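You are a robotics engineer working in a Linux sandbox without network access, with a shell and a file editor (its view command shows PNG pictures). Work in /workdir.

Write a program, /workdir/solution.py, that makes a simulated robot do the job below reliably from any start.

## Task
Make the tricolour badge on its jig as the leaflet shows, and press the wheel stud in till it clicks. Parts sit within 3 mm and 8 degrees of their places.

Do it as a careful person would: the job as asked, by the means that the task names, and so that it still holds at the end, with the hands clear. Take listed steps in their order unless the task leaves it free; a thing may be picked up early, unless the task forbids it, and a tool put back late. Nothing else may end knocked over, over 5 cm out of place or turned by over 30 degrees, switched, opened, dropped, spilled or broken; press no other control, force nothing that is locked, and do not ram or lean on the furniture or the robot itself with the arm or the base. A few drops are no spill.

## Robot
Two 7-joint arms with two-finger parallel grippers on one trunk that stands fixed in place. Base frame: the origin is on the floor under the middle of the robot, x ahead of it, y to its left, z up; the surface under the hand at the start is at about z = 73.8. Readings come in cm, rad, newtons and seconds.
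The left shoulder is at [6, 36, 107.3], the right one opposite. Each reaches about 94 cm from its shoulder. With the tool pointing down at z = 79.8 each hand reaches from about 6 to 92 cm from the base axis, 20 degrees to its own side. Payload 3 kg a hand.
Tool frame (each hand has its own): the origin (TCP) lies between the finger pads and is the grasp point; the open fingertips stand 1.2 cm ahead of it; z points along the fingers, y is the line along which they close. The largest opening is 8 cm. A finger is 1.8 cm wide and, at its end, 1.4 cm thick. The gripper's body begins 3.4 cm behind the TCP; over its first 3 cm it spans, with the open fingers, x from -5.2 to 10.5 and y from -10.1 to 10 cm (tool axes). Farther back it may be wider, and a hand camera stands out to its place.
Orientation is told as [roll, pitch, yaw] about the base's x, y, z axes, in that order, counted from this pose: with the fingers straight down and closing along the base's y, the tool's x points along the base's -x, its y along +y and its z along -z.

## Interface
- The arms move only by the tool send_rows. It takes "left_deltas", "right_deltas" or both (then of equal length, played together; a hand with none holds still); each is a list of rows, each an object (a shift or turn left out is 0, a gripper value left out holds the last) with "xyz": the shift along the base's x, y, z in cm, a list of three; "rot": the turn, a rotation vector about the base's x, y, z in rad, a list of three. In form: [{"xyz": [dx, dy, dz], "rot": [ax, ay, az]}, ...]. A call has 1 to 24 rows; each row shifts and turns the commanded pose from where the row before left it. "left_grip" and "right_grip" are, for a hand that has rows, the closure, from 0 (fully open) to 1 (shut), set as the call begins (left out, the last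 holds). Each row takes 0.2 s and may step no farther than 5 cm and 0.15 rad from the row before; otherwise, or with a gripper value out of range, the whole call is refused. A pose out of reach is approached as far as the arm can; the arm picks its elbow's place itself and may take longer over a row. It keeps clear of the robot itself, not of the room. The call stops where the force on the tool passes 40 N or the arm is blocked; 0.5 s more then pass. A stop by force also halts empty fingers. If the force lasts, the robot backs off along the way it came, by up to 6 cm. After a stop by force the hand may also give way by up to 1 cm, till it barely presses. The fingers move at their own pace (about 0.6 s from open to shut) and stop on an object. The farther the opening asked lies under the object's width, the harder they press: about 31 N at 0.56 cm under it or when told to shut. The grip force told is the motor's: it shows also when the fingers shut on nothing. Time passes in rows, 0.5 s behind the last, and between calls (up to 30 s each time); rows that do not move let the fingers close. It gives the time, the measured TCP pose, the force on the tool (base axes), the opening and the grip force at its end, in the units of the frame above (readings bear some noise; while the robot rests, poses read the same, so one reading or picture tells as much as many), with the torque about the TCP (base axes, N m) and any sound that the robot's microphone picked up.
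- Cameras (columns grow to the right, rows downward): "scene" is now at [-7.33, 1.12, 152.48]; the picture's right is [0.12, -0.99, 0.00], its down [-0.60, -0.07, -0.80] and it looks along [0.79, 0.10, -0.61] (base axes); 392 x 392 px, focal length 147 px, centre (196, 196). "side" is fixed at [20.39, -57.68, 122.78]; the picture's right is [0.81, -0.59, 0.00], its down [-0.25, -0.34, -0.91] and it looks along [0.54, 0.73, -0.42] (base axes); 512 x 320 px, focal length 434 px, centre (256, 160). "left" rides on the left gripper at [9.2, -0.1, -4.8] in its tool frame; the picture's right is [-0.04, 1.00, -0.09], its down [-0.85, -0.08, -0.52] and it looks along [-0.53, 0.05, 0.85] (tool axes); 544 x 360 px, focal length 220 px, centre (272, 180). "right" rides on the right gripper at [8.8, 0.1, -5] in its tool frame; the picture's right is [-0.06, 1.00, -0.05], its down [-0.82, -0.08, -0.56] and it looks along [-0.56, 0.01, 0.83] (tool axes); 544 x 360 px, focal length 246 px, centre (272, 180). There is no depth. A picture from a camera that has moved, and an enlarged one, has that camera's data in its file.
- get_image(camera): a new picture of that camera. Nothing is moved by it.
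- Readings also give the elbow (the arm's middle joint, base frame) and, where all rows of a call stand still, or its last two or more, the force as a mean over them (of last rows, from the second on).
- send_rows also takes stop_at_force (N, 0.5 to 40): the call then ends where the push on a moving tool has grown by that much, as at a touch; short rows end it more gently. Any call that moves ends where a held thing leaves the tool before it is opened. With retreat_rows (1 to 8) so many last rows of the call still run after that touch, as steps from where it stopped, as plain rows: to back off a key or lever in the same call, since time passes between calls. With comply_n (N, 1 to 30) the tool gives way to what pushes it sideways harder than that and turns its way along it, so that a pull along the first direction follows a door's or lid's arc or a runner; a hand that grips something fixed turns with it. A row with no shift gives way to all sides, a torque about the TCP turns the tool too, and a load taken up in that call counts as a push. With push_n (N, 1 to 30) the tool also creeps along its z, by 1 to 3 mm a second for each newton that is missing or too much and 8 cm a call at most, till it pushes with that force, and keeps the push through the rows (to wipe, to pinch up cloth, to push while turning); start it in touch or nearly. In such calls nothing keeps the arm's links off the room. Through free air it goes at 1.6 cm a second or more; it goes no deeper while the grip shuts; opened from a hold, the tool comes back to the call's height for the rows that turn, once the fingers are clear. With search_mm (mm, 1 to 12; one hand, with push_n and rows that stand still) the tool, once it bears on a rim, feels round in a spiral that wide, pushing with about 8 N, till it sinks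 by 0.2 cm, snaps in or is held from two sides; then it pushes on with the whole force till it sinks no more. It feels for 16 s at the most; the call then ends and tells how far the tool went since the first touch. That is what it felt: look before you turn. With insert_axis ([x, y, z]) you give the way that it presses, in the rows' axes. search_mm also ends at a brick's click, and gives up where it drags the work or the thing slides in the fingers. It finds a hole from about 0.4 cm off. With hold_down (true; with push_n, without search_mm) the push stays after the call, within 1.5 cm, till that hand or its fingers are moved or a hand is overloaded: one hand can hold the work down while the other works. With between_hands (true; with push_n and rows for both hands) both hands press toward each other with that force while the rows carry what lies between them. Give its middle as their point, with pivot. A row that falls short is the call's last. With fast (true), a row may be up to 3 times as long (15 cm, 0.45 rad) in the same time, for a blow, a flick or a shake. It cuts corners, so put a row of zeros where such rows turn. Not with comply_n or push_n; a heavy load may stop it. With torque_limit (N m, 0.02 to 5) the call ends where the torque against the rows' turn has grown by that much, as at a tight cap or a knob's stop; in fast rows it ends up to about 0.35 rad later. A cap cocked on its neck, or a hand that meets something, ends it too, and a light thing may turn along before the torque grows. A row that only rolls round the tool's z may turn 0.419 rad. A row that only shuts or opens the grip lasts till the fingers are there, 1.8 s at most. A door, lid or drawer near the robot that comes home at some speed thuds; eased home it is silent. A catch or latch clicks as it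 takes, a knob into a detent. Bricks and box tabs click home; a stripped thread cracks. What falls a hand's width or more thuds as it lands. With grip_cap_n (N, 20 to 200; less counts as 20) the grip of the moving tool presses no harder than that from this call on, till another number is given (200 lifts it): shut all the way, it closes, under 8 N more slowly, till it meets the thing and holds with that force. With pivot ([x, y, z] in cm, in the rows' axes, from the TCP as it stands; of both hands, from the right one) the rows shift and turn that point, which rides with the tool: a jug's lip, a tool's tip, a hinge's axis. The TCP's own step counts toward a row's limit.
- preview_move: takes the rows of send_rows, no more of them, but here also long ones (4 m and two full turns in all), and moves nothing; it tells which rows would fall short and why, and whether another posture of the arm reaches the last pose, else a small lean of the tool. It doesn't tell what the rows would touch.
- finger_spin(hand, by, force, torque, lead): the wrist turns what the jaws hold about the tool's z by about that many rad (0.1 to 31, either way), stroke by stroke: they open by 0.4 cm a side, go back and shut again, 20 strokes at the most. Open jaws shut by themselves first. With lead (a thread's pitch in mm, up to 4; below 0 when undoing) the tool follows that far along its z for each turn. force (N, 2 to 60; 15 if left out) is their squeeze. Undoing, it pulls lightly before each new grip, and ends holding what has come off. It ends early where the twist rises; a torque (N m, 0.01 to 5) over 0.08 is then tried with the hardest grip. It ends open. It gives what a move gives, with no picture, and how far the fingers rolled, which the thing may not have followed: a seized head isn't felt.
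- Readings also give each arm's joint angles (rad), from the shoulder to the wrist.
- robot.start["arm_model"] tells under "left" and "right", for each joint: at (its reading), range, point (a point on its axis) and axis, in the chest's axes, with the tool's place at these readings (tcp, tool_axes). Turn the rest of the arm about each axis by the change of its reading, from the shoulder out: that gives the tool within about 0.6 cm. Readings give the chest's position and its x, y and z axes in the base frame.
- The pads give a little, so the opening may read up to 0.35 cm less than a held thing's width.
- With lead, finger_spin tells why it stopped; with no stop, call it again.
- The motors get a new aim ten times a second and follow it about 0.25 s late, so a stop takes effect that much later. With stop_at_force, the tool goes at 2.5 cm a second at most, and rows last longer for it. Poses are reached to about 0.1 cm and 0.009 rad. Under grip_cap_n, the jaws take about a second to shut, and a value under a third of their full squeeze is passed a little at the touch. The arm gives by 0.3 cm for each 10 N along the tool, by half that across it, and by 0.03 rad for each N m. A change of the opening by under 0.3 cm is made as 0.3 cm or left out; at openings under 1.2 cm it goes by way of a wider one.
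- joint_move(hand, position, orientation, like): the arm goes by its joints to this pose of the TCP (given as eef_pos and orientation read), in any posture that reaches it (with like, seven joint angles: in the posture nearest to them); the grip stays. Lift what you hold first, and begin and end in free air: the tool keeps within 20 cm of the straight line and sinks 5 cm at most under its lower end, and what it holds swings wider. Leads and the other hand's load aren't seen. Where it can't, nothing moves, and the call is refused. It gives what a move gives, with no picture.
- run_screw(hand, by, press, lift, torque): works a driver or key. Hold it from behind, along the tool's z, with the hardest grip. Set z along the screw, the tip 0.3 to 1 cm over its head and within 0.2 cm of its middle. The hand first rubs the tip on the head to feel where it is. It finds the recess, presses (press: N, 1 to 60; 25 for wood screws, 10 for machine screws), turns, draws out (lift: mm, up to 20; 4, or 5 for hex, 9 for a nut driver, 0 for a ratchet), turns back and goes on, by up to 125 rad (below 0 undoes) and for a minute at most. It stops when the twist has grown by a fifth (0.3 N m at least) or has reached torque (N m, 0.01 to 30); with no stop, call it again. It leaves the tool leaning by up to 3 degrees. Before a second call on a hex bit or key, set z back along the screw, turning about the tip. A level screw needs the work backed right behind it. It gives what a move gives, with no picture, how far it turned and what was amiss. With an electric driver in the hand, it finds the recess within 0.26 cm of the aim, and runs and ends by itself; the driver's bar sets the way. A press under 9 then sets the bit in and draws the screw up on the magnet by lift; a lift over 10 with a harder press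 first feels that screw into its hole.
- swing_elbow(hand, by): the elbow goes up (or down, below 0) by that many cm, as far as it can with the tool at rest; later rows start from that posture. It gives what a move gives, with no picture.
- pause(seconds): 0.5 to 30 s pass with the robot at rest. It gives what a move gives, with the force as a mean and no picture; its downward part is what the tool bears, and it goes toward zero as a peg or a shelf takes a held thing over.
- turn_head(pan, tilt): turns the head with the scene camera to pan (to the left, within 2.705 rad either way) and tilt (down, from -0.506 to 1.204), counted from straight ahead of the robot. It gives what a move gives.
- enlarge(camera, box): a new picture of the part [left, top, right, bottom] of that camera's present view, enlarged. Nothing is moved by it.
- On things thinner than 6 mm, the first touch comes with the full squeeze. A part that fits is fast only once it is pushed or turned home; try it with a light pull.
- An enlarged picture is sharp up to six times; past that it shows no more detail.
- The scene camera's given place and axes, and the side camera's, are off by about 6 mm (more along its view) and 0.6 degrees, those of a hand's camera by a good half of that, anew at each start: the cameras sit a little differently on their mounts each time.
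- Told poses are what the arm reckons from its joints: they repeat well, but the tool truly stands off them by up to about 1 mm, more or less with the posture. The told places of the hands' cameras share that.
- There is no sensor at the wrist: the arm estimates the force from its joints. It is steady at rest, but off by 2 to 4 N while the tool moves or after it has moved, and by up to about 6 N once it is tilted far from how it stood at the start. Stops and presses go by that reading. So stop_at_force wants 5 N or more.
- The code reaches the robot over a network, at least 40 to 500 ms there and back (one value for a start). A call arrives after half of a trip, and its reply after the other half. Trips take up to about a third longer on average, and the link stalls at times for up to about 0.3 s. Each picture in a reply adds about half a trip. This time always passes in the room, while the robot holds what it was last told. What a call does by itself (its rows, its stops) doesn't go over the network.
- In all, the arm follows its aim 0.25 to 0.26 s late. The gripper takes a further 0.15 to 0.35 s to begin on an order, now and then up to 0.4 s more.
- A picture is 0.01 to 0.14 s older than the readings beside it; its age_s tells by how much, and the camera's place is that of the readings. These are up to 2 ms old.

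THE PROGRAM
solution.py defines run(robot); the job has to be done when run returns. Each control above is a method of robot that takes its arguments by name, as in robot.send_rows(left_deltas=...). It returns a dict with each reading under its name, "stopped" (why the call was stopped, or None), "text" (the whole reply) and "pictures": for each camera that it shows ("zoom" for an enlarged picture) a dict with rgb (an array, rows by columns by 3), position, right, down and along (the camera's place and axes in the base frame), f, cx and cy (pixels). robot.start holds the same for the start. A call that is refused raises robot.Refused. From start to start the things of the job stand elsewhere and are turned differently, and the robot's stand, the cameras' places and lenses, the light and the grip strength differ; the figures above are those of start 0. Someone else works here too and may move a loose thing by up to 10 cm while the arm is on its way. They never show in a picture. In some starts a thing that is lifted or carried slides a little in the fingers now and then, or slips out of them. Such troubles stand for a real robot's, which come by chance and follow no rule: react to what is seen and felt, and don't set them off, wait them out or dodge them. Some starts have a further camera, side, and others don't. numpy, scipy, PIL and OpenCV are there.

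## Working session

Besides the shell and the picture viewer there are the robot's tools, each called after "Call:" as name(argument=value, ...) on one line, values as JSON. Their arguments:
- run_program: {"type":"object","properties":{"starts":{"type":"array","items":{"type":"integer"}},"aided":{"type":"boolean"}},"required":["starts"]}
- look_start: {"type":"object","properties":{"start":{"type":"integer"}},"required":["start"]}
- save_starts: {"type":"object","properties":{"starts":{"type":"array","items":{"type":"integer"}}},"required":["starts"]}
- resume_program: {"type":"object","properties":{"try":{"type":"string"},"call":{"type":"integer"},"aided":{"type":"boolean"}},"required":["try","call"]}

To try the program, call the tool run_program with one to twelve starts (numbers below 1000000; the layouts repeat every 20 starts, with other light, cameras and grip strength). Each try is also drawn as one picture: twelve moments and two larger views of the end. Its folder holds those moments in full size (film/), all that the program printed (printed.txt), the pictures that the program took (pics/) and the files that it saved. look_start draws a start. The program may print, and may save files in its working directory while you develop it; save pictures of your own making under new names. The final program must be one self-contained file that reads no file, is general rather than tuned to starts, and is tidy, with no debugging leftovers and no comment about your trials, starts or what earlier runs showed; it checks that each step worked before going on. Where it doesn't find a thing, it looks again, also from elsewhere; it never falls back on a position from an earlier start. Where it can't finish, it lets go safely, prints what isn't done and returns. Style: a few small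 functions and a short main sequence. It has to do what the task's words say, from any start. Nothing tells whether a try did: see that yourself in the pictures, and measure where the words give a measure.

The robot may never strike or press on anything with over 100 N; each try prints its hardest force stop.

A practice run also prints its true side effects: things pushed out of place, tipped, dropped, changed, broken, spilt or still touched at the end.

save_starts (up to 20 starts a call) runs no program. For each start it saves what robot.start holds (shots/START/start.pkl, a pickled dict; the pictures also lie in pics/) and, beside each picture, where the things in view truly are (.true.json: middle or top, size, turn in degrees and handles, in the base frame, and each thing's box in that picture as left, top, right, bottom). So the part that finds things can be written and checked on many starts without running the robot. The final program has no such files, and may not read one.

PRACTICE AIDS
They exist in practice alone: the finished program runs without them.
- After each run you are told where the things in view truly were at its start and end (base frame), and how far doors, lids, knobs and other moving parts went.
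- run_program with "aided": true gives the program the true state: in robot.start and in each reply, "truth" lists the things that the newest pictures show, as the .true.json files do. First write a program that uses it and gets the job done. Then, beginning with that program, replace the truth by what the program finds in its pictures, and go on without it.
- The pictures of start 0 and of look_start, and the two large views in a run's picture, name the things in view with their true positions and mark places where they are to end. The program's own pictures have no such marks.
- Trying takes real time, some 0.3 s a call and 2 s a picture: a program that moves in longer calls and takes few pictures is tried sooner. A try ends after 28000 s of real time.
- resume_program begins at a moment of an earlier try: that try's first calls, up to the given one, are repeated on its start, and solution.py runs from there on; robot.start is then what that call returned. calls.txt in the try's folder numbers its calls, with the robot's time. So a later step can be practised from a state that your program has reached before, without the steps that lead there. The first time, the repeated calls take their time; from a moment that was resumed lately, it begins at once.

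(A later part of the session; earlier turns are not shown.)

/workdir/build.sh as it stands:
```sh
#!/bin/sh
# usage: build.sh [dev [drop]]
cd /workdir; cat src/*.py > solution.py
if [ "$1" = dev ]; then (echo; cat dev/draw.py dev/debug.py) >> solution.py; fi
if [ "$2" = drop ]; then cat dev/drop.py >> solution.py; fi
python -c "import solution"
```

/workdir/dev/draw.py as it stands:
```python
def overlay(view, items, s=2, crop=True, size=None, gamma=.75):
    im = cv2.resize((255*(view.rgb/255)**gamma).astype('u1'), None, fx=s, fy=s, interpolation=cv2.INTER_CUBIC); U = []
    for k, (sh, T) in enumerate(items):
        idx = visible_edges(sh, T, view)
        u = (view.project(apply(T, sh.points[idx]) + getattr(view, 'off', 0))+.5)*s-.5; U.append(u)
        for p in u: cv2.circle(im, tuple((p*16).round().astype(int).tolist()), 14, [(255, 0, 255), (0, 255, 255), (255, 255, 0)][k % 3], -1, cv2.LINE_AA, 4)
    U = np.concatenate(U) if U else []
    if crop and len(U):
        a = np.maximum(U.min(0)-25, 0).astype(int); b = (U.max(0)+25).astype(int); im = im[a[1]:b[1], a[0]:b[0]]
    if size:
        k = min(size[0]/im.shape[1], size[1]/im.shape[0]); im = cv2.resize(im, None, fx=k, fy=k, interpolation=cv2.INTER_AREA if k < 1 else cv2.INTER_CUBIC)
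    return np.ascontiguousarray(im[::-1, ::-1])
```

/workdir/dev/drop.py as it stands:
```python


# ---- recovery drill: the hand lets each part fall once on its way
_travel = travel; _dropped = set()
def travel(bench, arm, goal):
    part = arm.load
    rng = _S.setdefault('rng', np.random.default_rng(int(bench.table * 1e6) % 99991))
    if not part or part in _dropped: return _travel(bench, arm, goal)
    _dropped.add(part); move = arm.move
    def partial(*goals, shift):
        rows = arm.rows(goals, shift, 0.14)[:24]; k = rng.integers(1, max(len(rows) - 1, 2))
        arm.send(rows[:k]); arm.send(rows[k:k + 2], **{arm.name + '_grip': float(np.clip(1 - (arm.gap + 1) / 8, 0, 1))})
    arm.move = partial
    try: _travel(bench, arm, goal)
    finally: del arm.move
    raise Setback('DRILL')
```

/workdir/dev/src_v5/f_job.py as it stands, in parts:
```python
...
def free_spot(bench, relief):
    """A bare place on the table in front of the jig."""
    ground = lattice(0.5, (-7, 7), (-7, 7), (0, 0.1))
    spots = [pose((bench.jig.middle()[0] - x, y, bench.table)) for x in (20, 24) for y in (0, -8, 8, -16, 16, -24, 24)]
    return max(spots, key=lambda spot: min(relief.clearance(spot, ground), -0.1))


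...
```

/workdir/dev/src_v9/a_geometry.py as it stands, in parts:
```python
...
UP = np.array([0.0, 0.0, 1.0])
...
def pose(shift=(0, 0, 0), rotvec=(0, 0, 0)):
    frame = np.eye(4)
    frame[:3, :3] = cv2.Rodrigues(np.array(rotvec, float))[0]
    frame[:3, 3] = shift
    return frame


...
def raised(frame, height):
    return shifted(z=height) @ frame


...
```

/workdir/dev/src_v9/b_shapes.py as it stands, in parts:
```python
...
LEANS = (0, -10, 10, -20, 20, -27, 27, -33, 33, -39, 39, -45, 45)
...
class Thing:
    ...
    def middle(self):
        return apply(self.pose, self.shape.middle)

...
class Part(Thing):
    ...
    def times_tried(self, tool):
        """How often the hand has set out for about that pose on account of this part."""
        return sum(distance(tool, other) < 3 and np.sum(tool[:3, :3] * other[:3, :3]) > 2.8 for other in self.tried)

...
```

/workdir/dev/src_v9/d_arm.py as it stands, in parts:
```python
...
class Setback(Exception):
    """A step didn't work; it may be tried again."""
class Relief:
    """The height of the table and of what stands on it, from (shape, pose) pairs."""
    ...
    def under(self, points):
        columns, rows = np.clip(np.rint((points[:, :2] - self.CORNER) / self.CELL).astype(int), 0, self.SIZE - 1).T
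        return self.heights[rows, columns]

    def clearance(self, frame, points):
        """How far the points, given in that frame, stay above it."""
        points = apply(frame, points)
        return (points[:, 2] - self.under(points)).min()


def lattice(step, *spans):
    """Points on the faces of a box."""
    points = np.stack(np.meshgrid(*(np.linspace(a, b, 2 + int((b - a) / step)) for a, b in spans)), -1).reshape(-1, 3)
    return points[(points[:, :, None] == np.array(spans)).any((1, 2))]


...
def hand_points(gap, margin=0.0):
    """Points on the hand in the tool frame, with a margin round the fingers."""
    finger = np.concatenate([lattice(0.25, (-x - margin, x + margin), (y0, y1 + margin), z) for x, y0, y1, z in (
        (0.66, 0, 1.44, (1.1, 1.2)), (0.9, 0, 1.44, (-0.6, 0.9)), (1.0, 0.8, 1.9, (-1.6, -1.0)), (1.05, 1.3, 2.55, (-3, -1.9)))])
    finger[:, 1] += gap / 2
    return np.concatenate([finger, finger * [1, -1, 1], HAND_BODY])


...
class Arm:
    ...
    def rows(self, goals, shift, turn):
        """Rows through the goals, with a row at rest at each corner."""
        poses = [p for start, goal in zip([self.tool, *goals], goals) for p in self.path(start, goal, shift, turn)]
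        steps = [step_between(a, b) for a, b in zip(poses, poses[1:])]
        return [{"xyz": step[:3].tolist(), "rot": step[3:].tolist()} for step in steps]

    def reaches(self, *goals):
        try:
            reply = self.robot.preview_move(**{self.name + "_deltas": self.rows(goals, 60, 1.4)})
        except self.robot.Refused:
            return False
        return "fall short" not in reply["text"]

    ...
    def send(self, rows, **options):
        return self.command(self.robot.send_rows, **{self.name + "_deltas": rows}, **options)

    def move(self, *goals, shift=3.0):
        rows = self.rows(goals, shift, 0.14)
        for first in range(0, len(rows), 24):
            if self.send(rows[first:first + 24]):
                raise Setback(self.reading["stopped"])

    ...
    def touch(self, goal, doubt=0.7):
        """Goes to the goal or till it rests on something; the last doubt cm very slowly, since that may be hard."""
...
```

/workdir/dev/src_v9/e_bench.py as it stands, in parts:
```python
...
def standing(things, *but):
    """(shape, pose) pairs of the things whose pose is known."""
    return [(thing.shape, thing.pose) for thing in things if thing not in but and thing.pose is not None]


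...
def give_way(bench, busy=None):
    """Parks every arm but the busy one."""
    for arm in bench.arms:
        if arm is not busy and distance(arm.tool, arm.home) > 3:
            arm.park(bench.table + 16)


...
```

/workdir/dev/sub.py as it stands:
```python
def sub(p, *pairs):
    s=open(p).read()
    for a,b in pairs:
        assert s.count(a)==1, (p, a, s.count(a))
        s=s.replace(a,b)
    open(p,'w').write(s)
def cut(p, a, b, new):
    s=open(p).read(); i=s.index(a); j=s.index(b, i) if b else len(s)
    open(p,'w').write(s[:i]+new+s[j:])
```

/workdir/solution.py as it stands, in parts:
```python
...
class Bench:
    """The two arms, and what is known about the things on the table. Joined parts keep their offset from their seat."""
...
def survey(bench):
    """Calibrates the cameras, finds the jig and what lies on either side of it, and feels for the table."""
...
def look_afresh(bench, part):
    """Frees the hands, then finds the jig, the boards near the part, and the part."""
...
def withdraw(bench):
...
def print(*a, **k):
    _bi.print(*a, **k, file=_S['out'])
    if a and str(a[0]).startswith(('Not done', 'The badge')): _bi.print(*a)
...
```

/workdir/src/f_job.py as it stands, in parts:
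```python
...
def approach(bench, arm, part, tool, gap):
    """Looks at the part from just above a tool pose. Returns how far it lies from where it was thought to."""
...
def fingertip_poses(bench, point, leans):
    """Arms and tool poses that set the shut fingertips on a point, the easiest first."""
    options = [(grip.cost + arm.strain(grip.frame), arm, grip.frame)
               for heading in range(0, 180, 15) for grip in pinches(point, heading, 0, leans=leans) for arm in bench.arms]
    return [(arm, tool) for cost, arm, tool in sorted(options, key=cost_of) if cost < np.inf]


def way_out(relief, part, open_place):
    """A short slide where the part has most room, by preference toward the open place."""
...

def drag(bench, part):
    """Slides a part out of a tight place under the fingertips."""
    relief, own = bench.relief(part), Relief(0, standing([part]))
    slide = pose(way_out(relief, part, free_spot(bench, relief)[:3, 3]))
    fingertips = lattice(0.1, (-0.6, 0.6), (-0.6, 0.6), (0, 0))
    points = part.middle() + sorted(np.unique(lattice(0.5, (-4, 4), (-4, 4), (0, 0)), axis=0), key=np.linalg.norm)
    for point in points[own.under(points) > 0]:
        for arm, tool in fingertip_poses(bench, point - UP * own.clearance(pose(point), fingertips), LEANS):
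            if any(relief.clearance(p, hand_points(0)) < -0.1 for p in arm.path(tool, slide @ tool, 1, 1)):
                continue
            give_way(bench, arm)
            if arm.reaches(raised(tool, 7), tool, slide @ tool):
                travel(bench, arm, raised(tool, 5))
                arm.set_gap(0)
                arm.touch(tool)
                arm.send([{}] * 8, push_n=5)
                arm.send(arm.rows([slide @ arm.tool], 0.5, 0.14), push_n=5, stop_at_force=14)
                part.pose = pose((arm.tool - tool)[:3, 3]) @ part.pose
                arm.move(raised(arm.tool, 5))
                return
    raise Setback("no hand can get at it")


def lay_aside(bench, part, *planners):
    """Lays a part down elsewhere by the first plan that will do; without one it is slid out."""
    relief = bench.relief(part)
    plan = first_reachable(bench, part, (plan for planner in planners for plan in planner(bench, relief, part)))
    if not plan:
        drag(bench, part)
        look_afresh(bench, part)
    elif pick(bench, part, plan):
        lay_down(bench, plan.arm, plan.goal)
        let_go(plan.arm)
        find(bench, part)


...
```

```bash
cd /workdir && python - <<'EOF'
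exec(open('dev/sub.py').read())
p='src/f_job.py'
cut(p,'def drag(bench, part):','def lay_aside(','''def dragging_pose(bench, relief, part, slide):
    """An arm and a tool pose with the fingertips on the part, near its middle, and with room for that slide."""
    own, fingertips = Relief(0, standing([part])), lattice(0.1, (-0.6, 0.6), (-0.6, 0.6), (0, 0))
    points = part.middle() + sorted(np.unique(lattice(0.5, (-4, 4), (-4, 4), (0, 0)), axis=0), key=np.linalg.norm)
    for point in points[own.under(points) > 0]:
        for arm, tool in fingertip_poses(bench, point - UP * own.clearance(pose(point), fingertips), LEANS):
            path = arm.path(tool, slide @ tool, 1, 1)
            if part.times_tried(tool) < 3 and all(relief.clearance(p, hand_points(0)) > -0.1 for p in path):
                give_way(bench, arm)
                if arm.reaches(raised(tool, 7), tool, slide @ tool):
                    part.tried.append(tool)
                    return arm, tool
    raise Setback("no hand can get at it")


def drag(bench, part):
    """Slides a part out of a tight place under the fingertips, once a close look bears out how it lies."""
    relief = bench.relief(part)
    for _ in range(3):
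        slide = pose(way_out(relief, part, free_spot(bench, relief)[:3, 3]))
        arm, tool = dragging_pose(bench, relief, part, slide)
        if approach(bench, arm, part, tool, 0) < 0.5:
            arm.touch(tool)
            arm.send([{}] * 8, push_n=5)
            arm.send(arm.rows([slide @ arm.tool], 0.5, 0.14), push_n=5, stop_at_force=14)
            part.pose = pose((arm.tool - tool)[:3, 3]) @ part.pose
            arm.move(raised(arm.tool, 5))
            return


''')
EOF
cat dev/debug.py; cat dev/brief.py
```

```text
# ---- development hooks
import pickle as _pk, time as _tm, traceback as _tb, sys as _sys
np.set_printoptions(suppress=True, linewidth=200, precision=2)
_S = dict(n=0, log=[], t0=_tm.time(), scores=[], truth={})
import builtins as _bi
def print(*a, **k):
    _bi.print(*a, **k, file=_S['out'])
    if a and str(a[0]).startswith(('Not done', 'The badge')): _bi.print(*a)
def _p(T):
    return f"{T[:3,3]} tilt {np.arccos(np.clip(abs(T[2,2]),0,1))/DEG:.1f}{'' if T[2,2]>0 else 'v'} yaw {np.arctan2(T[1,0],T[0,0])/DEG:.1f}"
def _wrap(name, after=None, before=None, owner=None):
    f = getattr(owner, name) if owner else globals()[name]
    def g(*a, **k):
        if before: before(*a, **k)
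        r = f(*a, **k)
        if after: after(r, *a, **k)
        return r
    setattr(owner, name, g) if owner else globals().__setitem__(name, g)
_wrap('good_fits', lambda r, *a, **k: _S['scores'].append(max(r, key=score_of)))
def _follow(r, shape, guess, view, *a, **k):
    _S['n'] += 1; fits = _S['scores']; T = max(fits, key=score_of)[0] if r is None else r; b = _S['bench']
    name = next((t.name for t in [b.jig, *b.boards, *b.parts] if t.shape is shape), '?')
    who = [f.name for f in _tb.extract_stack() if f.name not in ('g', '_follow', 'measure', '<genexpr>')][-2:]
    print(f"  #{_S['n']:03d} {'/'.join(who)} {name}: {np.array([f[1] for f in fits])} {'NONE ' if r is None else ''}{_p(T)} d {step_between(guess, T)[:3]}")
    try: cv2.imwrite(f"o{_S['n']:03d}.jpg", overlay(view, [(shape, T)], s=1.5, crop=False)[..., ::-1])
    except Exception as e: print('overlay', e)
    _S['log'].append(dict(n=_S['n'], name=name, who=who, guess=guess, T=T, cam=view.camera, call=_S.get('pic'), look=_S.get('look'), arm=_S.get('arm'), scores=[f[1] for f in fits], args=a[:1], tool=view.blockers[0][1], gap=_S.get('gap'),
                          extra=[(next((t.name for t in b.parts if t.shape is s), '?'), f) for s, f in view.blockers[1:]], on_jig=[('jig', None)] + [(p.name, inverse(b.jig.pose) @ p.pose) for p in b.joined]))
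_wrap('follow', _follow, lambda *a, **k: _S['scores'].clear())
def _send(r, arm, rows, **k):
    d = arm.reading; h = arm.name
    snd = [l for l in d['text'].split('\n') if any(w in l.lower() for w in ('sound', 'click', 'thud', 'heard'))]
    if r or k or snd: print(f"     [{_S['calls']}] t={d['time']} {h} {len(rows)} rows {k} -> {np.array(d[h+'_eef_pos'])} F {d[h+'_ft_force']} gap {arm.gap} {'STOP '+r[:110] if r else ''} {snd or ''}")
_wrap('send', _send, owner=Arm)
_wrap('look', lambda r, arm, *a, **k: _S.update(gap=arm.gap, pic=_S['calls'], look=_S.get('look', 0)+1, arm=arm.name), owner=Arm)
_wrap('feel', lambda r, arm, goal, *a, **k: print('     feel error', step_between(goal, arm.tool)*[1,1,1,57,57,57]), owner=Arm)
_wrap('calibrate', lambda r, arm, *a: print('calibrated', arm.name, round(_S['scores'][-1][1], 2), arm.correction[:3, 3]), owner=Arm)
_wrap('__init__', lambda r, b, *a: _S.update(bench=b), owner=Bench)
def _plan(r, bench, part, goals, *a):
    if r: print(f"PLAN [{_S['calls']}] {'OVERTURN ' * any(r.grip is g for g in part.back_grips)}{part.name} {r.arm.name} cost {r.cost:.2f} grip {r.grip.frame[:3,3]} w {r.grip.width} c {r.grip.cost:.2f} pick {r.arm.coordinates(part.pose @ r.grip.frame)} place {r.arm.coordinates(r.goal @ r.grip.frame)} real {_tm.time()-_S['t0']:.0f}")
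    else: print('PLAN none', part.name)
_wrap('first_reachable', _plan)
def _seat(r, bench, part):
    seat = min(bench.seats(part), key=lambda s: part.apart(s, part.pose))
    if distance(seat, part.pose) < 3: print(f"SEAT {part.name} {r} {apply(inverse(seat) @ part.pose, part.anchor) - part.anchor} {step_between(seat, part.pose)[3:]/DEG}")
_wrap('on_seat', _seat)
def _sight(r, bench, part, side):
    if side > 0:
        q = _S['sight']; print('TRI', part.name, np.linalg.solve(q[0] + r[0], q[1] + r[1]), (q[2] + r[2]) / 2 / DEG)
    _S['sight'] = r
_wrap('sighting', _sight)
def _chk(r, bench, arm, view, part):
    seat = bench.nearest_seat(part); print(f"     rel {apply(inverse(bench.jig.pose) @ part.pose - inverse(bench.jig.pose) @ seat, part.anchor)} {step_between(seat, part.pose)[3:]/DEG} {(part.host.pose - part.support.pose)[:3, 3] if part.host else ''}")
_wrap('check_jig', _chk)
_wrap('check_back', lambda r, b, v: print('     back', _p(inverse(b.jig.pose) @ b.back.pose)))
_wrap('has_its_hue', lambda r, *a: r or print('     wrong hue'))
_wrap('drag', before=lambda b, p: print('PLAN [%d] DRAG %s cost 0' % (_S['calls'], p.name)))
_wrap('set_table', before=lambda b, h: print('TABLE', round(b.table, 2), '->', round(h, 2)), owner=Bench)
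_wrap('touch', lambda r, arm, goal, *a, **k: print('     touch', arm.reading[arm.name+'_ft_force'], step_between(goal, arm.tool)[:3]), owner=Arm)
_wrap('press', lambda r, *a: print('PRESS', r))
_wrap('leaflet_in', lambda r, *a: print('leaflet', [_p(f) for s, f in r]))
class _Robot:
    def __init__(s, r): s._r = r; _S['calls'] = 0
    def __getattr__(s, n):
        f = getattr(s._r, n)
        if n in ('start', 'Refused'): return f
        def g(**k):
            _S['calls'] += 1; r = f(**k)
            if n == 'joint_move': print('     joint_move', r['time'], r[k['hand']+'_joint angles'], r['stopped'])
            if n == 'preview_move' and 'fall short' in r['text']: print('     preview', r['text'][:200])
            return r
        return g
_run = run
def run(robot):
    robot = _Robot(robot); _S['out'] = open('log.txt', 'w', buffering=1)
    try: _run(robot)
    except Exception: _tb.print_exc(file=_S['out']); raise
    finally: _pk.dump(_S['log'], open('log.pkl', 'wb'))
    b = _S['bench']; print('real', round(_tm.time()-_S['t0']), 'cpu', round(_tm.process_time()))
    if b.jig.pose is not None:
        h = b.relief().heights; cv2.imwrite('relief.png', np.clip((h - b.table)*45, 0, 255).astype('u1').T[::-1, ::-1])
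import sys, re, glob
# one line per step
for d in sorted(glob.glob(f'/workdir/runs/{sys.argv[1]}*')):
    print('==', d.split('/')[-1]); out = []; line = ''; js = hs = ''
    for l in open((glob.glob(d+'/log.txt') or [d+'/printed.txt'])[0]):
        l = re.sub(' +', ' ', l.strip()).replace('[ ', '[')
        m = re.match(r'#(\d+) (\S+) ([a-z ?]+): \[([^]]*)\] (NONE)?', l)
        if l.startswith('PLAN'):
            out.append(line); p = re.match(r'PLAN (\[\d+\] .*?) cost (\S+)', l); line = f'{p[1]} c{p[2]}' if p else l
        elif m:
            s = max(map(float, m[4].split())); last = m[2]
            if m[5]: line += f' #{int(m[1])}NONE({m[3]} {s})' if 'survey' not in m[2] or s > .33 else ''
            elif 'check_jig' in m[2]: js = f'{s}{hs}' if m[3] == 'jig' else f'h{s}'; hs = '' if m[3] == 'jig' else js
            else:
                who = m[2]
                if 'pick' in who or 'find' in who or s < .45: line += f' #{int(m[1])}:{s}'
        elif l.startswith('rel'):
            v = [float(x) for x in re.findall(r'-?\d+\.\d*', l)]
            if 'sighting' not in who and (v[2] < .75 or 'stud' in line and v[2] < 3 or 'on_seat' in who): line += f" {'S' if 'on_seat' in who else 'i'}({v[0]:.2f},{v[1]:.2f},{v[2]:.2f}|{(v[3]**2+v[4]**2)**.5:.0f},{v[5]:.0f}|j{js})".replace('0.', '.')
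        elif l.startswith('TRI'):
            v = [float(x) for x in re.findall(r'-?\d+\.\d*', l)]
            line += f" S({(v[0]**2+v[1]**2)**.5:.2f},{v[2]:.2f}|{(v[3]**2+v[4]**2)**.5:.0f},{v[5]:.0f}|j{js})".replace('0.', '.')
        elif l.startswith('SEAT'): line += ' OK' if 'True' in l else ' NOTSEATED'
        elif l.startswith('feel error'): pass
        elif 'STOP' in l or 'sound' in l or 'click' in l or 'thud' in l or 'heard' in l:
            if l[0] == '[': line += ' ' + l.split()[0] + (re.search(r'F [^]]*]', l)[0] if 'heard' in l else '') + ('stop' if 'as was asked' in l else re.sub(r'.*hand\): ', '', l)[:50] if 'STOP' in l else '') + (l[l.rfind("['"):] if "']" in l else '')
            else: out.append(line); line = l
        elif re.match(r'(back|fan|\w+ (tail|rosette|stud)): ', l): line += ' !! ' + l.split(': ')[-1][:40]
        elif l.startswith(('Not done', 'The badge', 'real', 'Traceback', 'File')) or 'Error' in l: out.append(line); line = l
        elif l.startswith('PRESS'): line += ' ' + l
        elif l.startswith('joint_move'): line += ' jm'
        elif l.startswith('preview'): line += ' pv'
        elif l.startswith('calibrated'): line += ' cal' + l.split()[2]
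    out.append(line)
    if len(sys.argv) > 2: out = [o for o in out if re.search(sys.argv[2] if sys.argv[2] != '-' else r'NONE|NOTSEAT|!!|i\(.*i\(|real|Error|stop|j\.3|PRESS F', o)]
    seen = {}
    for o in out:
        k = re.sub(r'[-\d.]+', '', o); seen[k] = seen.get(k, 0) + 1
        if seen[k] == 1 or '!!' not in o and 'none' not in o: print(o[:330])
    rep = [n for k, n in seen.items() if n > 1 and '!!' in k]
    if rep: print('repeats', rep)
```

```bash
cd /workdir && cat src/c_vision.py
```

```text
# ---------------------------------------------------------------- pictures

CONFIRMED, FOUND, SURE = 0.27, 0.35, 0.48  # scores of a fit
ABOUT_LEVEL = np.cos(15 * DEG)
GAMMA = 2.2
NARROW = 2.5  # pixels: a narrower face shows no crease
BLOOM = 2.0  # pixels
MAP_CELL = 0.25
FAINT = 0.3  # the likeness of a pleated part's plain side, and of what lies on another part
HUES = {"white": (1, 1, 1), "green": (1, 3, 1), "orange": (6, 3, 1)}


class View:
    """A picture, its camera, and the (shape, pose) pairs that may stand in front of things."""

    def __init__(self, picture, correction=np.eye(4), blockers=()):
        self.rgb = np.asarray(picture["rgb"], np.float32)
        self.light = cv2.GaussianBlur(self.rgb ** GAMMA, (0, 0), 0.8)
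        self.camera = camera_pose(picture) @ correction
        self.eye = self.camera[:3, 3]
        self.f = picture["f"]
        self.centre = np.array([picture["cx"], picture["cy"]]) - 0.5
        self.size = np.array(self.rgb.shape[1::-1])
        self.blockers = list(blockers)

    def behind(self, blockers):
        """The same view with more in the way."""
        view = copy(self)
        view.blockers = self.blockers + blockers
        return view

    def project(self, points):
        local = (points - self.eye) @ self.camera[:3, :3]
        return self.centre + self.f * local[..., :2] / np.maximum(local[..., 2:], 0.1)

    def scale(self, point):
        """Pixels per cm at a point."""
        return self.f / max((point - self.eye) @ self.camera[:3, 2], 0.1)

    def contains(self, pixels, margin=3):
        return ((pixels > margin) & (pixels < self.size - 1 - margin)).all(-1)


def camera_pose(picture):
    frame = pose(picture["position"])
    axes = np.array([picture["right"], picture["down"], picture["along"]]).T
    frame[:3, :3] = Rotation.from_matrix(axes).as_matrix()
    return frame


def hidden(points, triangles, eye):
    """Which points lie behind one of the triangles, seen from the eye."""
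    corners = triangles - eye
    sides = np.cross(corners, np.roll(corners, 1, 1))
    volume = (sides[:, 0] * corners[:, 1]).sum(1)
    sides = (sides[abs(volume) > 1e-6] / volume[abs(volume) > 1e-6, None, None]).astype(np.float32)
    rays = (points - eye - 0.03 * unit(points - eye)).astype(np.float32)
    a, b, c = (rays @ sides[:, k].T for k in range(3))
    return ((a >= 0) & (b >= 0) & (c >= 0) & (a + b + c > 1)).any(1)


def visible_edges(shape, frame, view, most=3000):
    """Numbers of the shape's edge points that should show in the view."""
    eye = apply(inverse(frame), view.eye)
    world = apply(frame, shape.points)
    widths = np.einsum("nkj,nj->nk", shape.faces, unit(eye - shape.points)) * view.scale(world.mean(0))
    outline, crease = widths.prod(1) < 0, shape.sharp & (abs(widths).min(1) > NARROW)
    chosen = np.flatnonzero((outline | crease) & view.contains(view.project(world)))
    chosen = chosen[chosen * 0.618034 % 1 * len(chosen) < most]
    for other, place in view.blockers + [(shape, frame)]:
        chosen = chosen[~hidden(world[chosen], apply(place, other.triangles), view.eye)]
    return chosen


def match_edges(view, points, tangents, reach):
    """Searches across each edge point, up to reach cm, for a step in colour.

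    Returns the pixels found, the directions searched, how clear and parallel each step is (0 to 1),
    and how much the brightness rises there (-1 to 1).
    """
    pixels = view.project(points)
    along = unit(view.project(points + 0.01 * tangents) - pixels)
    across = along[:, ::-1] * [1, -1]
    span = max(reach * view.scale(points.mean(0)), 2.0)
    offsets = np.arange(-int(span) - 2, int(span) + 3)
    line = pixels[:, None] + offsets[:, None] * across[:, None]
    strips = np.array([cv2.remap(view.light, (line + k * along[:, None]).astype(np.float32), None,
                                 cv2.INTER_LINEAR, borderMode=cv2.BORDER_REPLICATE) for k in (-1.5, 0, 1.5)])
    profile = strips.mean(0)
    slope, step = (np.linalg.norm(p[:, 2:] - p[:, :-2], axis=2) / 2 for p in (profile, profile ** (1 / GAMMA)))
    drift = np.linalg.norm(strips[2] ** (1 / GAMMA) - strips[0] ** (1 / GAMMA), axis=2)[:, 2:-2] / 3
    before, peak, after, step = slope[:, :-2], slope[:, 1:-1], slope[:, 2:], step[:, 1:-1]
    where = offsets[2:-2] + (after - before) / np.maximum(2 * (2 * peak - before - after), 1e-6)
    contrast = np.where((peak >= before) & (peak > after), np.maximum(step - 1.0, 0), 0)
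    weight = contrast / (contrast + 1.5) * np.cos(np.arctan2(drift, step)) ** 4
    best = np.argmax(np.sqrt(contrast) * np.exp(-(offsets[2:-2] / span) ** 2), 1)
    rise = np.tanh(np.log((profile[:, 4:].max(2) + 1) / (profile[:, :-4].max(2) + 1)))
    where, weight, rise = (table[np.arange(len(best)), best] for table in (where, weight, rise))
    return pixels + np.where(weight > 0, where, span)[:, None] * across, across, weight, rise


def edge_equations(shape, frame, view, index, reach):
    """Per edge point: its misfit in cm, how that changes with the pose and with bloom, its weight, and its normal."""
    points = shape.points[index]
    found, across, weight, rise = match_edges(view, apply(frame, points), shape.tangents[index] @ frame[:3, :3].T, reach)

    def misfit(step):
        return ((view.project(apply(nudged(frame, step), points)) - found) * across).sum(1)

    error, scale = misfit(np.zeros(6)), view.scale(apply(frame, shape.middle))
    slopes = [(misfit(step) - error) / 1e-4 for step in 1e-4 * np.eye(6)]
    return error / scale, np.stack([*slopes, -rise], 1) / scale, weight, across


def fit_pose(shape, guess, view, reaches=(0.2, 0.15, 0.1, 0.06, 0.04, 0.04), slack=FREE):
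    """Lays the shape on the edges in the view, allowing for bloom: bright areas look a little wider than they are.

    Also returns a score: the share of the edges that is really there, in the direction where it is least.
    """
    x, stiffness = np.zeros(7), 1 / np.square([*slack, BLOOM])
    pixel = 1 / view.scale(apply(guess, shape.middle))
    for number, reach in enumerate(reaches):
        frame = nudged(guess, x[:6])
        if number % 3 == 0:
            index = visible_edges(shape, frame, view)
        if len(index) <= 10:
            return frame, 0.0
        error, jacobian, weight, across = edge_equations(shape, frame, view, index, reach)
        error += jacobian[:, 6] * x[6]
        for _ in range(6):
            trust = weight / (1 + (error / max(reach / 3, pixel / 2)) ** 2) / 0.1 ** 2
            normal = jacobian.T @ (trust[:, None] * jacobian) + np.diag(stiffness)
            step = -np.linalg.solve(normal, jacobian.T @ (trust * error) + stiffness * x)
            x, error = x + step, error + jacobian @ step
    support = weight * np.exp(-(error / max(0.03, pixel)) ** 2)
    return nudged(guess, x[:6]), eigvalsh(across.T * support @ across, across.T @ across + 4 * np.eye(2))[0]


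def edge_field(view, shrink):
    """Per pixel of the shrunk picture: its edge's direction as a doubled angle, sized by its clearness."""
    small = cv2.resize(np.sqrt(view.rgb + 8), None, fx=shrink, fy=shrink, interpolation=cv2.INTER_AREA)
    slope = cv2.Sobel(small, -1, 1, 0) + 1j * cv2.Sobel(small, -1, 0, 1)
    field = (slope ** 2).sum(2) / ((abs(slope) ** 2).sum(2) + 12)
    return gaussian_filter(field, 1.0).astype(np.complex64)


def rank_poses(shape, guesses, view, radius, grain):
    """Slides each guess up to radius cm across the view, in steps of grain, to where its edges agree best."""
    middle = apply(guesses[0], shape.middle)
    shrink, steps = 1 / (grain * view.scale(middle)), int(radius / grain)
    windows = sliding_window_view(np.pad(edge_field(view, shrink), (steps, steps + 1)), (2 * steps + 1,) * 2)
    ranked = []
    for guess in guesses:
        index = visible_edges(shape, guess, view, 400)
        points = apply(guess, shape.points[index])
        pixels = view.project(points)
        along = unit(view.project(points + 0.01 * shape.tangents[index] @ guess[:3, :3].T) - pixels) @ [1, 1j]
        columns, rows = ((pixels + 0.5) * shrink).astype(int).T
        votes = np.tensordot(-np.conj(along ** 2).astype(np.complex64), windows[rows, columns], 1).real / (len(index) + 10)
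        down, right = np.unravel_index(votes.argmax(), votes.shape)
        ranked.append((votes.max(), pose(view.camera[:3, :2] @ [right - steps, down - steps] * grain) @ guess))
    return [frame for _, frame in sorted(ranked, key=lambda entry: -entry[0])]


def good_fits(shape, guesses, view, radius, depth, slack=FREE):
    """A few fits, with their scores, from guesses that may be off by radius across and by depth along the view."""
    middle = apply(guesses[0], shape.middle)
    ray, grain = unit(middle - view.eye), min(shape.radius / 45, 3.5 / view.scale(middle))
    fits = []
    for guess in rank_poses(shape, guesses, view, radius, grain)[:24]:
        deeper = [pose(k * ray) @ guess for k in depth * np.array([0, -1, -2 / 3, -1 / 3, 1 / 3, 2 / 3, 1])]
        start = rank_poses(shape, deeper, view, 5 * grain, grain)[0]
        fits.append(fit_pose(shape, start, view, np.geomspace(3 * grain, 0.04, 6), slack))
    starts = [frame for frame, _ in sorted(fits, key=score_of)[-3:]]
    starts += [pose(0.3 * ray) @ starts[-1], pose(-0.3 * ray) @ starts[-1], guesses[0]]
    return [fit_pose(shape, start, view, slack=slack) for start in starts]


def follow(shape, guess, view, radius, *groups, slack=FREE, lying=True):
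    """The shape's pose near the guess, turned like it or like an attitude from the groups; None if it isn't there.

    Unless the picture clearly tells otherwise, what is lying loose counts as level, and anything else as unmoved.
    A weaker fit will do for a shape that is just where it was expected.
    """
    def merit(fit):
        return score_of(fit) / (1 if lying else 1 + 0.15 * min(distance(fit[0], guess), 2))

    frame, score = max(good_fits(shape, [guess], view, radius, radius, slack), key=merit)
    for attitudes in groups:
        if score < SURE:
            guesses = [pose(apply(guess, shape.middle)) @ attitude @ pose(-shape.middle) for attitude in attitudes]
            frame, score = max((frame, score), *good_fits(shape, guesses, view, radius, 1.3 * radius, slack), key=merit)
    if lying and frame[2, 2] > ABOUT_LEVEL:
        flat, flat_score = fit_pose(shape, levelled(shape, frame), view, slack=LEVEL)
        if flat_score > 0.93 * score:
            frame, score = flat, max(score, flat_score)
    leeway = 0.6 if shape.radius > 10 else 0.3 if radius <= 1 else 0.0
    return frame if score > (CONFIRMED if distance(frame, guess) < leeway else FOUND) else None


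def levelled(shape, frame):
    return pose(apply(frame, shape.middle), (0, 0, np.arctan2(frame[1, 0], frame[0, 0]))) @ pose(-shape.middle)


def score_of(fit):
    return fit[1]


def likeness(rgb, look):
    """How much each pixel has that look, from 0 to 1; rgb is counted in multiples of the table's colour."""
    def ramp(value, low, high):
        return np.clip((value - low) / (high - low), 0, 1)

    r, g, b = np.moveaxis(rgb + 0.02, 2, 0)
    grey = ramp((rgb.min(2) + 0.02) / (rgb.max(2) + 0.02), 0.66, 0.8)
    ripple = abs(np.log(g) - gaussian_filter(np.log(g), 1.5))
    ripple = ramp(gaussian_filter(np.minimum(ripple, 0.12), 1.5), 0.015, 0.07)
    white, orange = grey * ramp(g, 1.0, 1.7), ramp(r / g, 1.45, 1.75) * ramp(r, 0.8, 1.6)
    return {"green": ramp(g / np.maximum(r, b), 1.2, 1.6),
            "navy": ramp(b / np.maximum(r, g), 1.15, 1.55),
            "teal": ramp(b / r, 1.3, 1.8),
            "walnut": ramp(r / g, 1.35, 1.55) * ramp(g, 1.2, 0.8),
            "wood": ramp(r / b, 1.2, 1.45) * ramp(r / g, 1.65, 1.45),
            "black": grey * ramp(g, 1.0, 0.55),
            "white": white,
            "orange": orange,
            "white pleats": np.maximum(grey * ripple * ramp(g, 0.4, 0.7), FAINT * white),
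            "orange pleats": np.maximum(ramp(r / g, 1.5, 2.0) * ripple, FAINT * orange)}[look]


def paint(canvas, triangles, values):
    """Fills triangles, given in pixels, so that the highest value stays on top."""
    for k in np.argsort(values):
        cv2.fillConvexPoly(canvas, np.clip(16 * triangles[k], -1e6, 1e6).astype(np.int32), float(values[k]), shift=4)
    return canvas


def silhouette(view, bodies):
    """The pixels that the (shape, pose) pairs cover, as ones."""
    canvas = np.zeros(view.rgb.shape[:2], np.float32)
    for shape, frame in bodies:
        paint(canvas, view.project(apply(frame, shape.triangles)), np.ones(len(shape.triangles)))
    return canvas


def has_its_hue(thing, frame, view):
    """Tells a part from its look-alikes of other colours."""
    inside = silhouette(view, [(thing.shape, frame)]) > silhouette(view, view.blockers)
    hue, seen = thing.look.split()[0], unit(view.rgb[inside]).sum(0)
    if hue == "navy":
        return likeness(view.rgb, hue)[inside].sum() > 0.2 * inside.sum()
    return hue not in HUES or hue == max(HUES, key=lambda name: unit(HUES[name]) @ seen)


def from_above(view, others, z):
    """Lays the view on the height z: the places, their colours against the table's, and which are in sight."""
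    places = np.dstack(np.meshgrid(np.arange(25, 105, MAP_CELL), np.arange(-75, 75, MAP_CELL), z))
    pixels = view.project(places).astype(np.float32)
    sight = (1 - silhouette(view, view.blockers)) * np.maximum(1 - silhouette(view, others), FAINT)
    rgb = cv2.remap(view.rgb, pixels, None, cv2.INTER_LINEAR, borderMode=cv2.BORDER_REPLICATE)
    sight = cv2.remap(cv2.erode(sight, np.ones((5, 5))), pixels, None, cv2.INTER_NEAREST)
    by_wood = gaussian_filter((rgb[..., 0] > 1.4 * rgb[..., 2]) * sight, 3 / MAP_CELL) > 0.1
    bare = by_wood & (sight > FAINT) & (rgb.min(2) > 0.77 * rgb.max(2))
    table = np.percentile(rgb[bare] if bare.sum() > 500 else view.rgb.reshape(-1, 3), 45, axis=0)
    return places, rgb / (table + 1), sight


def propose(thing, view, others, table, least):
    """Rough poses, the likeliest first, where a patch has the thing's look and outline."""
    places, rgb, sight = from_above(view, others, table + thing.level)
    like, scores = likeness(rgb, thing.look) * sight, []
    rim = int(max(thing.shape.radius / 4, 1) / MAP_CELL)
    half = int(thing.shape.radius / MAP_CELL) + rim + 1
    outlines = [turn @ pose(-thing.shape.middle) for turn in thing.outlines]
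    for outline in outlines:
        corners = apply(outline, thing.shape.triangles)[..., :2] / MAP_CELL + half
        inside = paint(np.zeros((2 * half + 1,) * 2, np.float32), corners, np.ones(len(corners)))
        around = cv2.dilate(inside, np.ones((3, 3)), iterations=rim) - inside
        scores.append(cv2.filter2D(like, -1, inside / inside.sum() - around / around.sum(), borderType=cv2.BORDER_CONSTANT))
    best, which = np.max(scores, 0), np.argmax(scores, 0)
    while best.max() > least:
        column, row = cv2.minMaxLoc(best)[3]
        yield pose(places[row, column]) @ outlines[which[row, column]]
        cv2.circle(best, (column, row), half - rim + 2, 0, -1)
```

```bash
cd /workdir && cp -r src dev/src_v10 && ./build.sh dev && grep -l DRAG runs/0[23]*/log.txt
```

```text
runs/020_start20/log.txt
runs/020_start22/log.txt
runs/020_start23/log.txt
runs/020_start25/log.txt
runs/021_start24/log.txt
runs/021_start25/log.txt
runs/022_start23/log.txt
runs/022_start26/log.txt
runs/022_start27/log.txt
runs/022_start28/log.txt
runs/022_start29/log.txt
runs/023_start41/log.txt
runs/023_start48/log.txt
runs/024_start51/log.txt
runs/024_start54/log.txt
runs/025_start50/log.txt
runs/026_start50/log.txt
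runs/029_start71/log.txt
runs/029_start74/log.txt
runs/031_start110/log.txt
runs/032_start88/log.txt
```

Call:
run_program(starts=[88,86])

```text
start 88: the program ran to its end; ended at 805 s after 429 calls; force stops 0; side effects: none; picture: runs/033_start88/film.png
truly, at the start (base frame, cm): badge back middle [83.3, 22.0, 74.6], turned 93.0 degrees; badge tail middle [63.9, 27.1, 75.8], turned -102.0 degrees; badge tail middle [65.8, 36.2, 75.8], turned -106.0 degrees; badge tail middle [65.2, 31.3, 75.8], turned -98.0 degrees; pleated fan middle [65.6, -5.4, 76.0], turned -105.0 degrees; pleated fan middle [72.1, -7.1, 76.0], turned -105.0 degrees; pleated fan middle [78.7, -8.9, 76.0], turned -105.0 degrees; large rosette middle [61.0, -12.4, 75.5], turned -110.0 degrees; small rosette middle [72.1, -19.1, 75.5], turned -37.0 degrees; wheel stud middle [86.5, -6.6, 74.7], turned -110.0 degrees; rosette board middle [71.1, -11.8, 75.7], turned -105.0 degrees; tail board middle [69.0, 30.3, 74.7], turned -104.0 degrees; white t-shirt middle [77.7, -45.4, 77.7], its own corners (two of the hem, then the upper outer ends) [[77.4, -39.2, 74.4], [78.1, -45.5, 74.4], [68.4, -49.7, 74.3], [85.2, -40.2, 74.3]], the middle of its top edge [77.7, -54.5, 74.6], 19% lying open; badge jig middle [73.4, 10.1, 76.0], turned -105.0 degrees; laundry tray middle [77.1, -45.3, 76.6], turned -88.0 degrees
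truly, at the end (base frame, cm): badge back middle [77.8, 8.8, 77.7], turned -105.0 degrees; badge tail middle [72.0, 13.6, 77.7], turned -120.0 degrees; badge tail middle [70.5, 10.8, 77.7], turned -105.0 degrees; badge tail middle [70.4, 7.7, 77.7], turned -91.0 degrees; pleated fan middle [77.9, 10.9, 78.4], turned 16.0 degrees; pleated fan middle [76.7, 7.0, 78.4], turned 134.0 degrees; pleated fan middle [80.7, 8.0, 78.4], turned -105.0 degrees; large rosette middle [78.5, 8.6, 78.8], turned -112.0 degrees; small rosette middle [78.5, 8.6, 79.5], turned -3.0 degrees; wheel stud middle [78.4, 8.7, 79.3], turned -88.0 degrees; tail board middle [69.0, 30.4, 74.7], turned -104.0 degrees
The badge is made and its stud has clicked in.

start 86: the program ran to its end; ended at 638 s after 420 calls; force stops 0; side effects: none; picture: runs/033_start86/film.png
truly, at the start (base frame, cm): badge back middle [74.8, 22.0, 75.9], turned 77.0 degrees; badge tail middle [63.6, 16.1, 75.9], turned -78.0 degrees; badge tail middle [65.1, 11.6, 75.9], turned 85.0 degrees; badge tail middle [62.3, 21.3, 75.9], turned 105.0 degrees; pleated fan middle [64.1, -17.5, 76.1], turned -102.0 degrees; pleated fan middle [70.7, -18.9, 76.1], turned -137.0 degrees; pleated fan middle [77.4, -20.2, 76.1], turned -102.0 degrees; large rosette middle [76.7, -33.9, 75.4], turned -167.0 degrees; small rosette middle [65.7, -26.0, 75.6], turned 165.0 degrees; wheel stud middle [82.2, -20.2, 75.1], turned 37.0 degrees; tail board middle [67.9, 17.0, 74.8], turned -78.0 degrees; rosette board middle [69.9, -23.6, 75.8], turned -102.0 degrees; badge jig middle [69.0, -4.1, 76.1], turned -107.0 degrees
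truly, at the end (base frame, cm): badge back middle [73.4, -5.4, 77.7], turned -107.0 degrees; badge tail middle [67.6, -0.5, 77.8], turned -119.0 degrees; badge tail middle [66.2, -3.2, 77.8], turned -107.0 degrees; badge tail middle [65.9, -6.4, 77.8], turned -92.0 degrees; pleated fan middle [76.3, -6.3, 78.5], turned -108.0 degrees; pleated fan middle [73.5, -3.2, 78.5], turned 11.0 degrees; pleated fan middle [72.3, -7.2, 78.5], turned 132.0 degrees; large rosette middle [74.0, -5.6, 78.9], turned -166.0 degrees; small rosette middle [74.0, -5.6, 79.6], turned 164.0 degrees; wheel stud middle [74.0, -5.6, 79.4], turned -141.0 degrees; rosette board middle [69.9, -23.5, 75.8], turned -101.0 degrees
The badge is made and its stud has clicked in.
```

```bash
cd /workdir && python dev/brief.py 033 'NONE|NOTSEAT|!! [^D]|i\(.*i\(|Error|PRESS F|DRAG|OVERT|limit|none' | cut -c1-220; grep -n -A14 DRAG runs/033_start88/log.txt | cut -c1-200; ./build.sh; python -m pyflakes solution.py; python - <<'EOF'
import ast,re
s=open('/workdir/solution.py').read(); t=ast.parse(s)
names=[n.name for n in ast.walk(t) if isinstance(n,(ast.FunctionDef,ast.ClassDef))]
names+=[x.id for n in t.body if isinstance(n,ast.Assign) for tt in n.targets for x in ast.walk(tt) if isinstance(x,ast.Name)]
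names+=[a.asname or a.name for n in t.body if isinstance(n,(ast.Import,ast.ImportFrom)) for a in n.names]
print([n for n in names if len(re.findall(r'\b'+n+r'\b',s))<2])
print(max(len(l) for l in s.split('\n')), sum(len(l)>125 for l in s.split('\n')))
print(sorted(((n.end_lineno-n.lineno+1,n.name) for n in ast.walk(t) if isinstance(n,ast.FunctionDef)),reverse=True)[:8])
EOF
```

```text
== 033_start86
PLAN none back
PLAN none wheel stud
[333] wheel stud right c6.67 #136:0.72 !! the fingers didn't get it #137:0.54 #138:0.55 #139:0.7
== 033_start88
PLAN none back
[66] back left c0.77 #21:0.5 #26:0.42 i(-.01,.04,.34|5,0|j.65) [91]stop #30:0.42 i(.12,-.10,.53|1,0|j.64) #34:0.44 i(-.05,.03,.18|3,0|j.57) #36:0.36 #38:0.4 S(.06,-.00|0,0|j.55) OK
PLAN none fan jm
PLAN none wheel stud
['run']
139 5
[(25, 'match_edges'), (22, 'survey'), (22, 'fit_pose'), (22, '__init__'), (21, 'pick'), (20, 'likeness'), (20, 'follow'), (19, 'insert')]
python3.13: No module named pyflakes
```

```bash
cd /workdir && ./build.sh dev && sed -n 226,240p runs/032_start88/calls.txt | cut -c1-150; grep -n DRAG runs/031_start110/log.txt runs/029_start71/log.txt
```

```text
226 434.3 s send_rows
227 437.8 s send_rows
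228 438.0 s enlarge
229 438.3 s enlarge
230 441.0 s send_rows
231 441.3 s enlarge
232 441.6 s enlarge
233 470.2 s enlarge
234 473.3 s preview_move
235 476.9 s send_rows
236 478.2 s send_rows
237 483.3 s send_rows
238 484.6 s send_rows
239 486.2 s send_rows
240 487.7 s send_rows
runs/031_start110/log.txt:161:PLAN [164] DRAG orange tail cost 0
runs/029_start71/log.txt:431:PLAN [352] DRAG wheel stud cost 0
```

Call:
resume_program(try="032_start88", call=232)

```text
start 88: the program crashed; ended at 442 s after 0 calls; force stops 0; side effects: none; picture: runs/034_start88/film.png
truly, at the start (base frame, cm): badge back middle [83.3, 22.0, 74.6], turned 93.0 degrees; badge tail middle [63.9, 27.1, 75.8], turned -102.0 degrees; badge tail middle [65.8, 36.2, 75.8], turned -106.0 degrees; badge tail middle [65.2, 31.3, 75.8], turned -98.0 degrees; pleated fan middle [65.6, -5.4, 76.0], turned -105.0 degrees; pleated fan middle [72.1, -7.1, 76.0], turned -105.0 degrees; pleated fan middle [78.7, -8.9, 76.0], turned -105.0 degrees; large rosette middle [61.0, -12.4, 75.5], turned -110.0 degrees; small rosette middle [72.1, -19.1, 75.5], turned -37.0 degrees; wheel stud middle [86.5, -6.6, 74.7], turned -110.0 degrees; rosette board middle [71.1, -11.8, 75.7], turned -105.0 degrees; tail board middle [69.0, 30.3, 74.7], turned -104.0 degrees; white t-shirt middle [77.7, -45.4, 77.7], its own corners (two of the hem, then the upper outer ends) [[77.4, -39.2, 74.4], [78.1, -45.5, 74.4], [68.4, -49.7, 74.3], [85.2, -40.2, 74.3]], the middle of its top edge [77.7, -54.5, 74.6], 19% lying open; badge jig middle [73.4, 10.1, 76.0], turned -105.0 degrees; laundry tray middle [77.1, -45.3, 76.6], turned -88.0 degrees
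truly, at the end (base frame, cm): badge back middle [77.9, 8.9, 77.7], turned -105.0 degrees; badge tail middle [72.0, 13.6, 77.7], turned -119.0 degrees; badge tail middle [70.5, 10.9, 77.7], turned -105.0 degrees; badge tail middle [70.4, 7.8, 77.7], turned -91.0 degrees; pleated fan middle [65.5, -5.4, 76.0], turned -105.0 degrees; pleated fan middle [76.8, 7.0, 78.4], turned 134.0 degrees; pleated fan middle [73.6, -7.1, 75.7], turned -90.0 degrees; large rosette middle [61.0, -12.4, 75.5], turned -110.0 degrees; small rosette middle [72.1, -19.1, 75.5], turned -37.0 degrees; wheel stud middle [86.5, -6.6, 74.7], turned -110.0 degrees; rosette board middle [71.1, -11.8, 75.7], turned -105.0 degrees; badge jig middle [73.4, 10.1, 76.0], turned -105.0 degrees; tail board middle [69.0, 30.3, 74.7], turned -104.0 degrees
Traceback (most recent call last):
  File "solution.py", line 1684, in run
    try: _run(robot)
         ~~~~^^^^^^^
  File "solution.py", line 1585, in run
    bench = Bench(robot)
  File "solution.py", line 1623, in g
    r = f(*a, **k)
  File "solution.py", line 906, in __init__
    self.arms = [Arm(robot, name) for name in ("left", "right")]
                 ~~~^^^^^^^^^^^^^
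  File "solution.py", line 751, in __init__
    self.lens = robot.start["pictures"][name]
                ~~~~~~~~~~~~~~~~~~~~~~~^^^^^^
KeyError: 'left'
```

Call:
resume_program(try="032_start88", call=230)

```text
start 88: the program crashed; ended at 441 s after 0 calls; force stops 0; side effects: none; picture: runs/035_start88/film.png
truly, at the start (base frame, cm): badge back middle [83.3, 22.0, 74.6], turned 93.0 degrees; badge tail middle [63.9, 27.1, 75.8], turned -102.0 degrees; badge tail middle [65.8, 36.2, 75.8], turned -106.0 degrees; badge tail middle [65.2, 31.3, 75.8], turned -98.0 degrees; pleated fan middle [65.6, -5.4, 76.0], turned -105.0 degrees; pleated fan middle [72.1, -7.1, 76.0], turned -105.0 degrees; pleated fan middle [78.7, -8.9, 76.0], turned -105.0 degrees; large rosette middle [61.0, -12.4, 75.5], turned -110.0 degrees; small rosette middle [72.1, -19.1, 75.5], turned -37.0 degrees; wheel stud middle [86.5, -6.6, 74.7], turned -110.0 degrees; rosette board middle [71.1, -11.8, 75.7], turned -105.0 degrees; tail board middle [69.0, 30.3, 74.7], turned -104.0 degrees; white t-shirt middle [77.7, -45.4, 77.7], its own corners (two of the hem, then the upper outer ends) [[77.4, -39.2, 74.4], [78.1, -45.5, 74.4], [68.4, -49.7, 74.3], [85.2, -40.2, 74.3]], the middle of its top edge [77.7, -54.5, 74.6], 19% lying open; badge jig middle [73.4, 10.1, 76.0], turned -105.0 degrees; laundry tray middle [77.1, -45.3, 76.6], turned -88.0 degrees
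truly, at the end (base frame, cm): badge back middle [77.9, 8.9, 77.7], turned -105.0 degrees; badge tail middle [72.0, 13.6, 77.7], turned -119.0 degrees; badge tail middle [70.5, 10.9, 77.7], turned -105.0 degrees; badge tail middle [70.4, 7.8, 77.7], turned -91.0 degrees; pleated fan middle [65.5, -5.4, 76.0], turned -105.0 degrees; pleated fan middle [76.8, 7.0, 78.4], turned 134.0 degrees; pleated fan middle [73.6, -7.1, 75.7], turned -90.0 degrees; large rosette middle [61.0, -12.4, 75.5], turned -110.0 degrees; small rosette middle [72.1, -19.1, 75.5], turned -37.0 degrees; wheel stud middle [86.5, -6.6, 74.7], turned -110.0 degrees; rosette board middle [71.1, -11.8, 75.7], turned -105.0 degrees; badge jig middle [73.4, 10.1, 76.0], turned -105.0 degrees; tail board middle [69.0, 30.3, 74.7], turned -104.0 degrees
Traceback (most recent call last):
  File "solution.py", line 1684, in run
    try: _run(robot)
         ~~~~^^^^^^^
  File "solution.py", line 1585, in run
    bench = Bench(robot)
  File "solution.py", line 1623, in g
    r = f(*a, **k)
  File "solution.py", line 906, in __init__
    self.arms = [Arm(robot, name) for name in ("left", "right")]
                 ~~~^^^^^^^^^^^^^
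  File "solution.py", line 751, in __init__
    self.lens = robot.start["pictures"][name]
                ~~~~~~~~~~~~~~~~~~~~~~~^^^^^^
KeyError: 'left'
```

```bash
cd /workdir && python - <<'EOF'
exec(open('dev/sub.py').read())
sub('src/d_arm.py',('self.lens = robot.start["pictures"][name]','self.lens = robot.get_image(camera=name)["pictures"][name]'))
EOF
./build.sh dev
```

```text
(no output)
```

Call:
resume_program(try="032_start88", call=230)

```text
start 88: the program ran to its end; ended at 1846 s after 337 calls; force stops 0; side effects: none; picture: runs/036_start88/film.png
truly, at the start (base frame, cm): badge back middle [83.3, 22.0, 74.6], turned 93.0 degrees; badge tail middle [63.9, 27.1, 75.8], turned -102.0 degrees; badge tail middle [65.8, 36.2, 75.8], turned -106.0 degrees; badge tail middle [65.2, 31.3, 75.8], turned -98.0 degrees; pleated fan middle [65.6, -5.4, 76.0], turned -105.0 degrees; pleated fan middle [72.1, -7.1, 76.0], turned -105.0 degrees; pleated fan middle [78.7, -8.9, 76.0], turned -105.0 degrees; large rosette middle [61.0, -12.4, 75.5], turned -110.0 degrees; small rosette middle [72.1, -19.1, 75.5], turned -37.0 degrees; wheel stud middle [86.5, -6.6, 74.7], turned -110.0 degrees; rosette board middle [71.1, -11.8, 75.7], turned -105.0 degrees; tail board middle [69.0, 30.3, 74.7], turned -104.0 degrees; white t-shirt middle [77.7, -45.4, 77.7], its own corners (two of the hem, then the upper outer ends) [[77.4, -39.2, 74.4], [78.1, -45.5, 74.4], [68.4, -49.7, 74.3], [85.2, -40.2, 74.3]], the middle of its top edge [77.7, -54.5, 74.6], 19% lying open; badge jig middle [73.4, 10.1, 76.0], turned -105.0 degrees; laundry tray middle [77.1, -45.3, 76.6], turned -88.0 degrees
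truly, at the end (base frame, cm): badge back middle [77.9, 8.9, 77.7], turned -105.0 degrees; badge tail middle [72.0, 13.6, 77.7], turned -119.0 degrees; badge tail middle [70.5, 10.9, 77.7], turned -105.0 degrees; badge tail middle [70.4, 7.8, 77.7], turned -91.0 degrees; pleated fan middle [65.5, -5.4, 76.0], turned -105.0 degrees; pleated fan middle [76.8, 7.0, 78.4], turned 134.0 degrees; pleated fan middle [73.6, -7.1, 75.7], turned -90.0 degrees; large rosette middle [61.0, -12.4, 75.5], turned -110.0 degrees; small rosette middle [72.1, -19.1, 75.5], turned -37.0 degrees; wheel stud middle [86.5, -6.6, 74.7], turned -110.0 degrees; tail board middle [69.0, 30.3, 74.7], turned -104.0 degrees
Not done: the back isn't in its place.
```

```bash
cd /workdir && ./build.sh dev && cat >> solution.py <<'EOF'

def _drill(robot):
    bench = Bench(robot)
    survey(bench)
    for part in (bench.back, bench.stud, bench.parts[7]):
        try:
            drag(bench, part); look_afresh(bench, part)
        except Setback as s:
            print(part.name + ':', s)
    withdraw(bench)
    raise SystemError('end of drill')
_run = _drill
EOF
```

```text
(no output)
```

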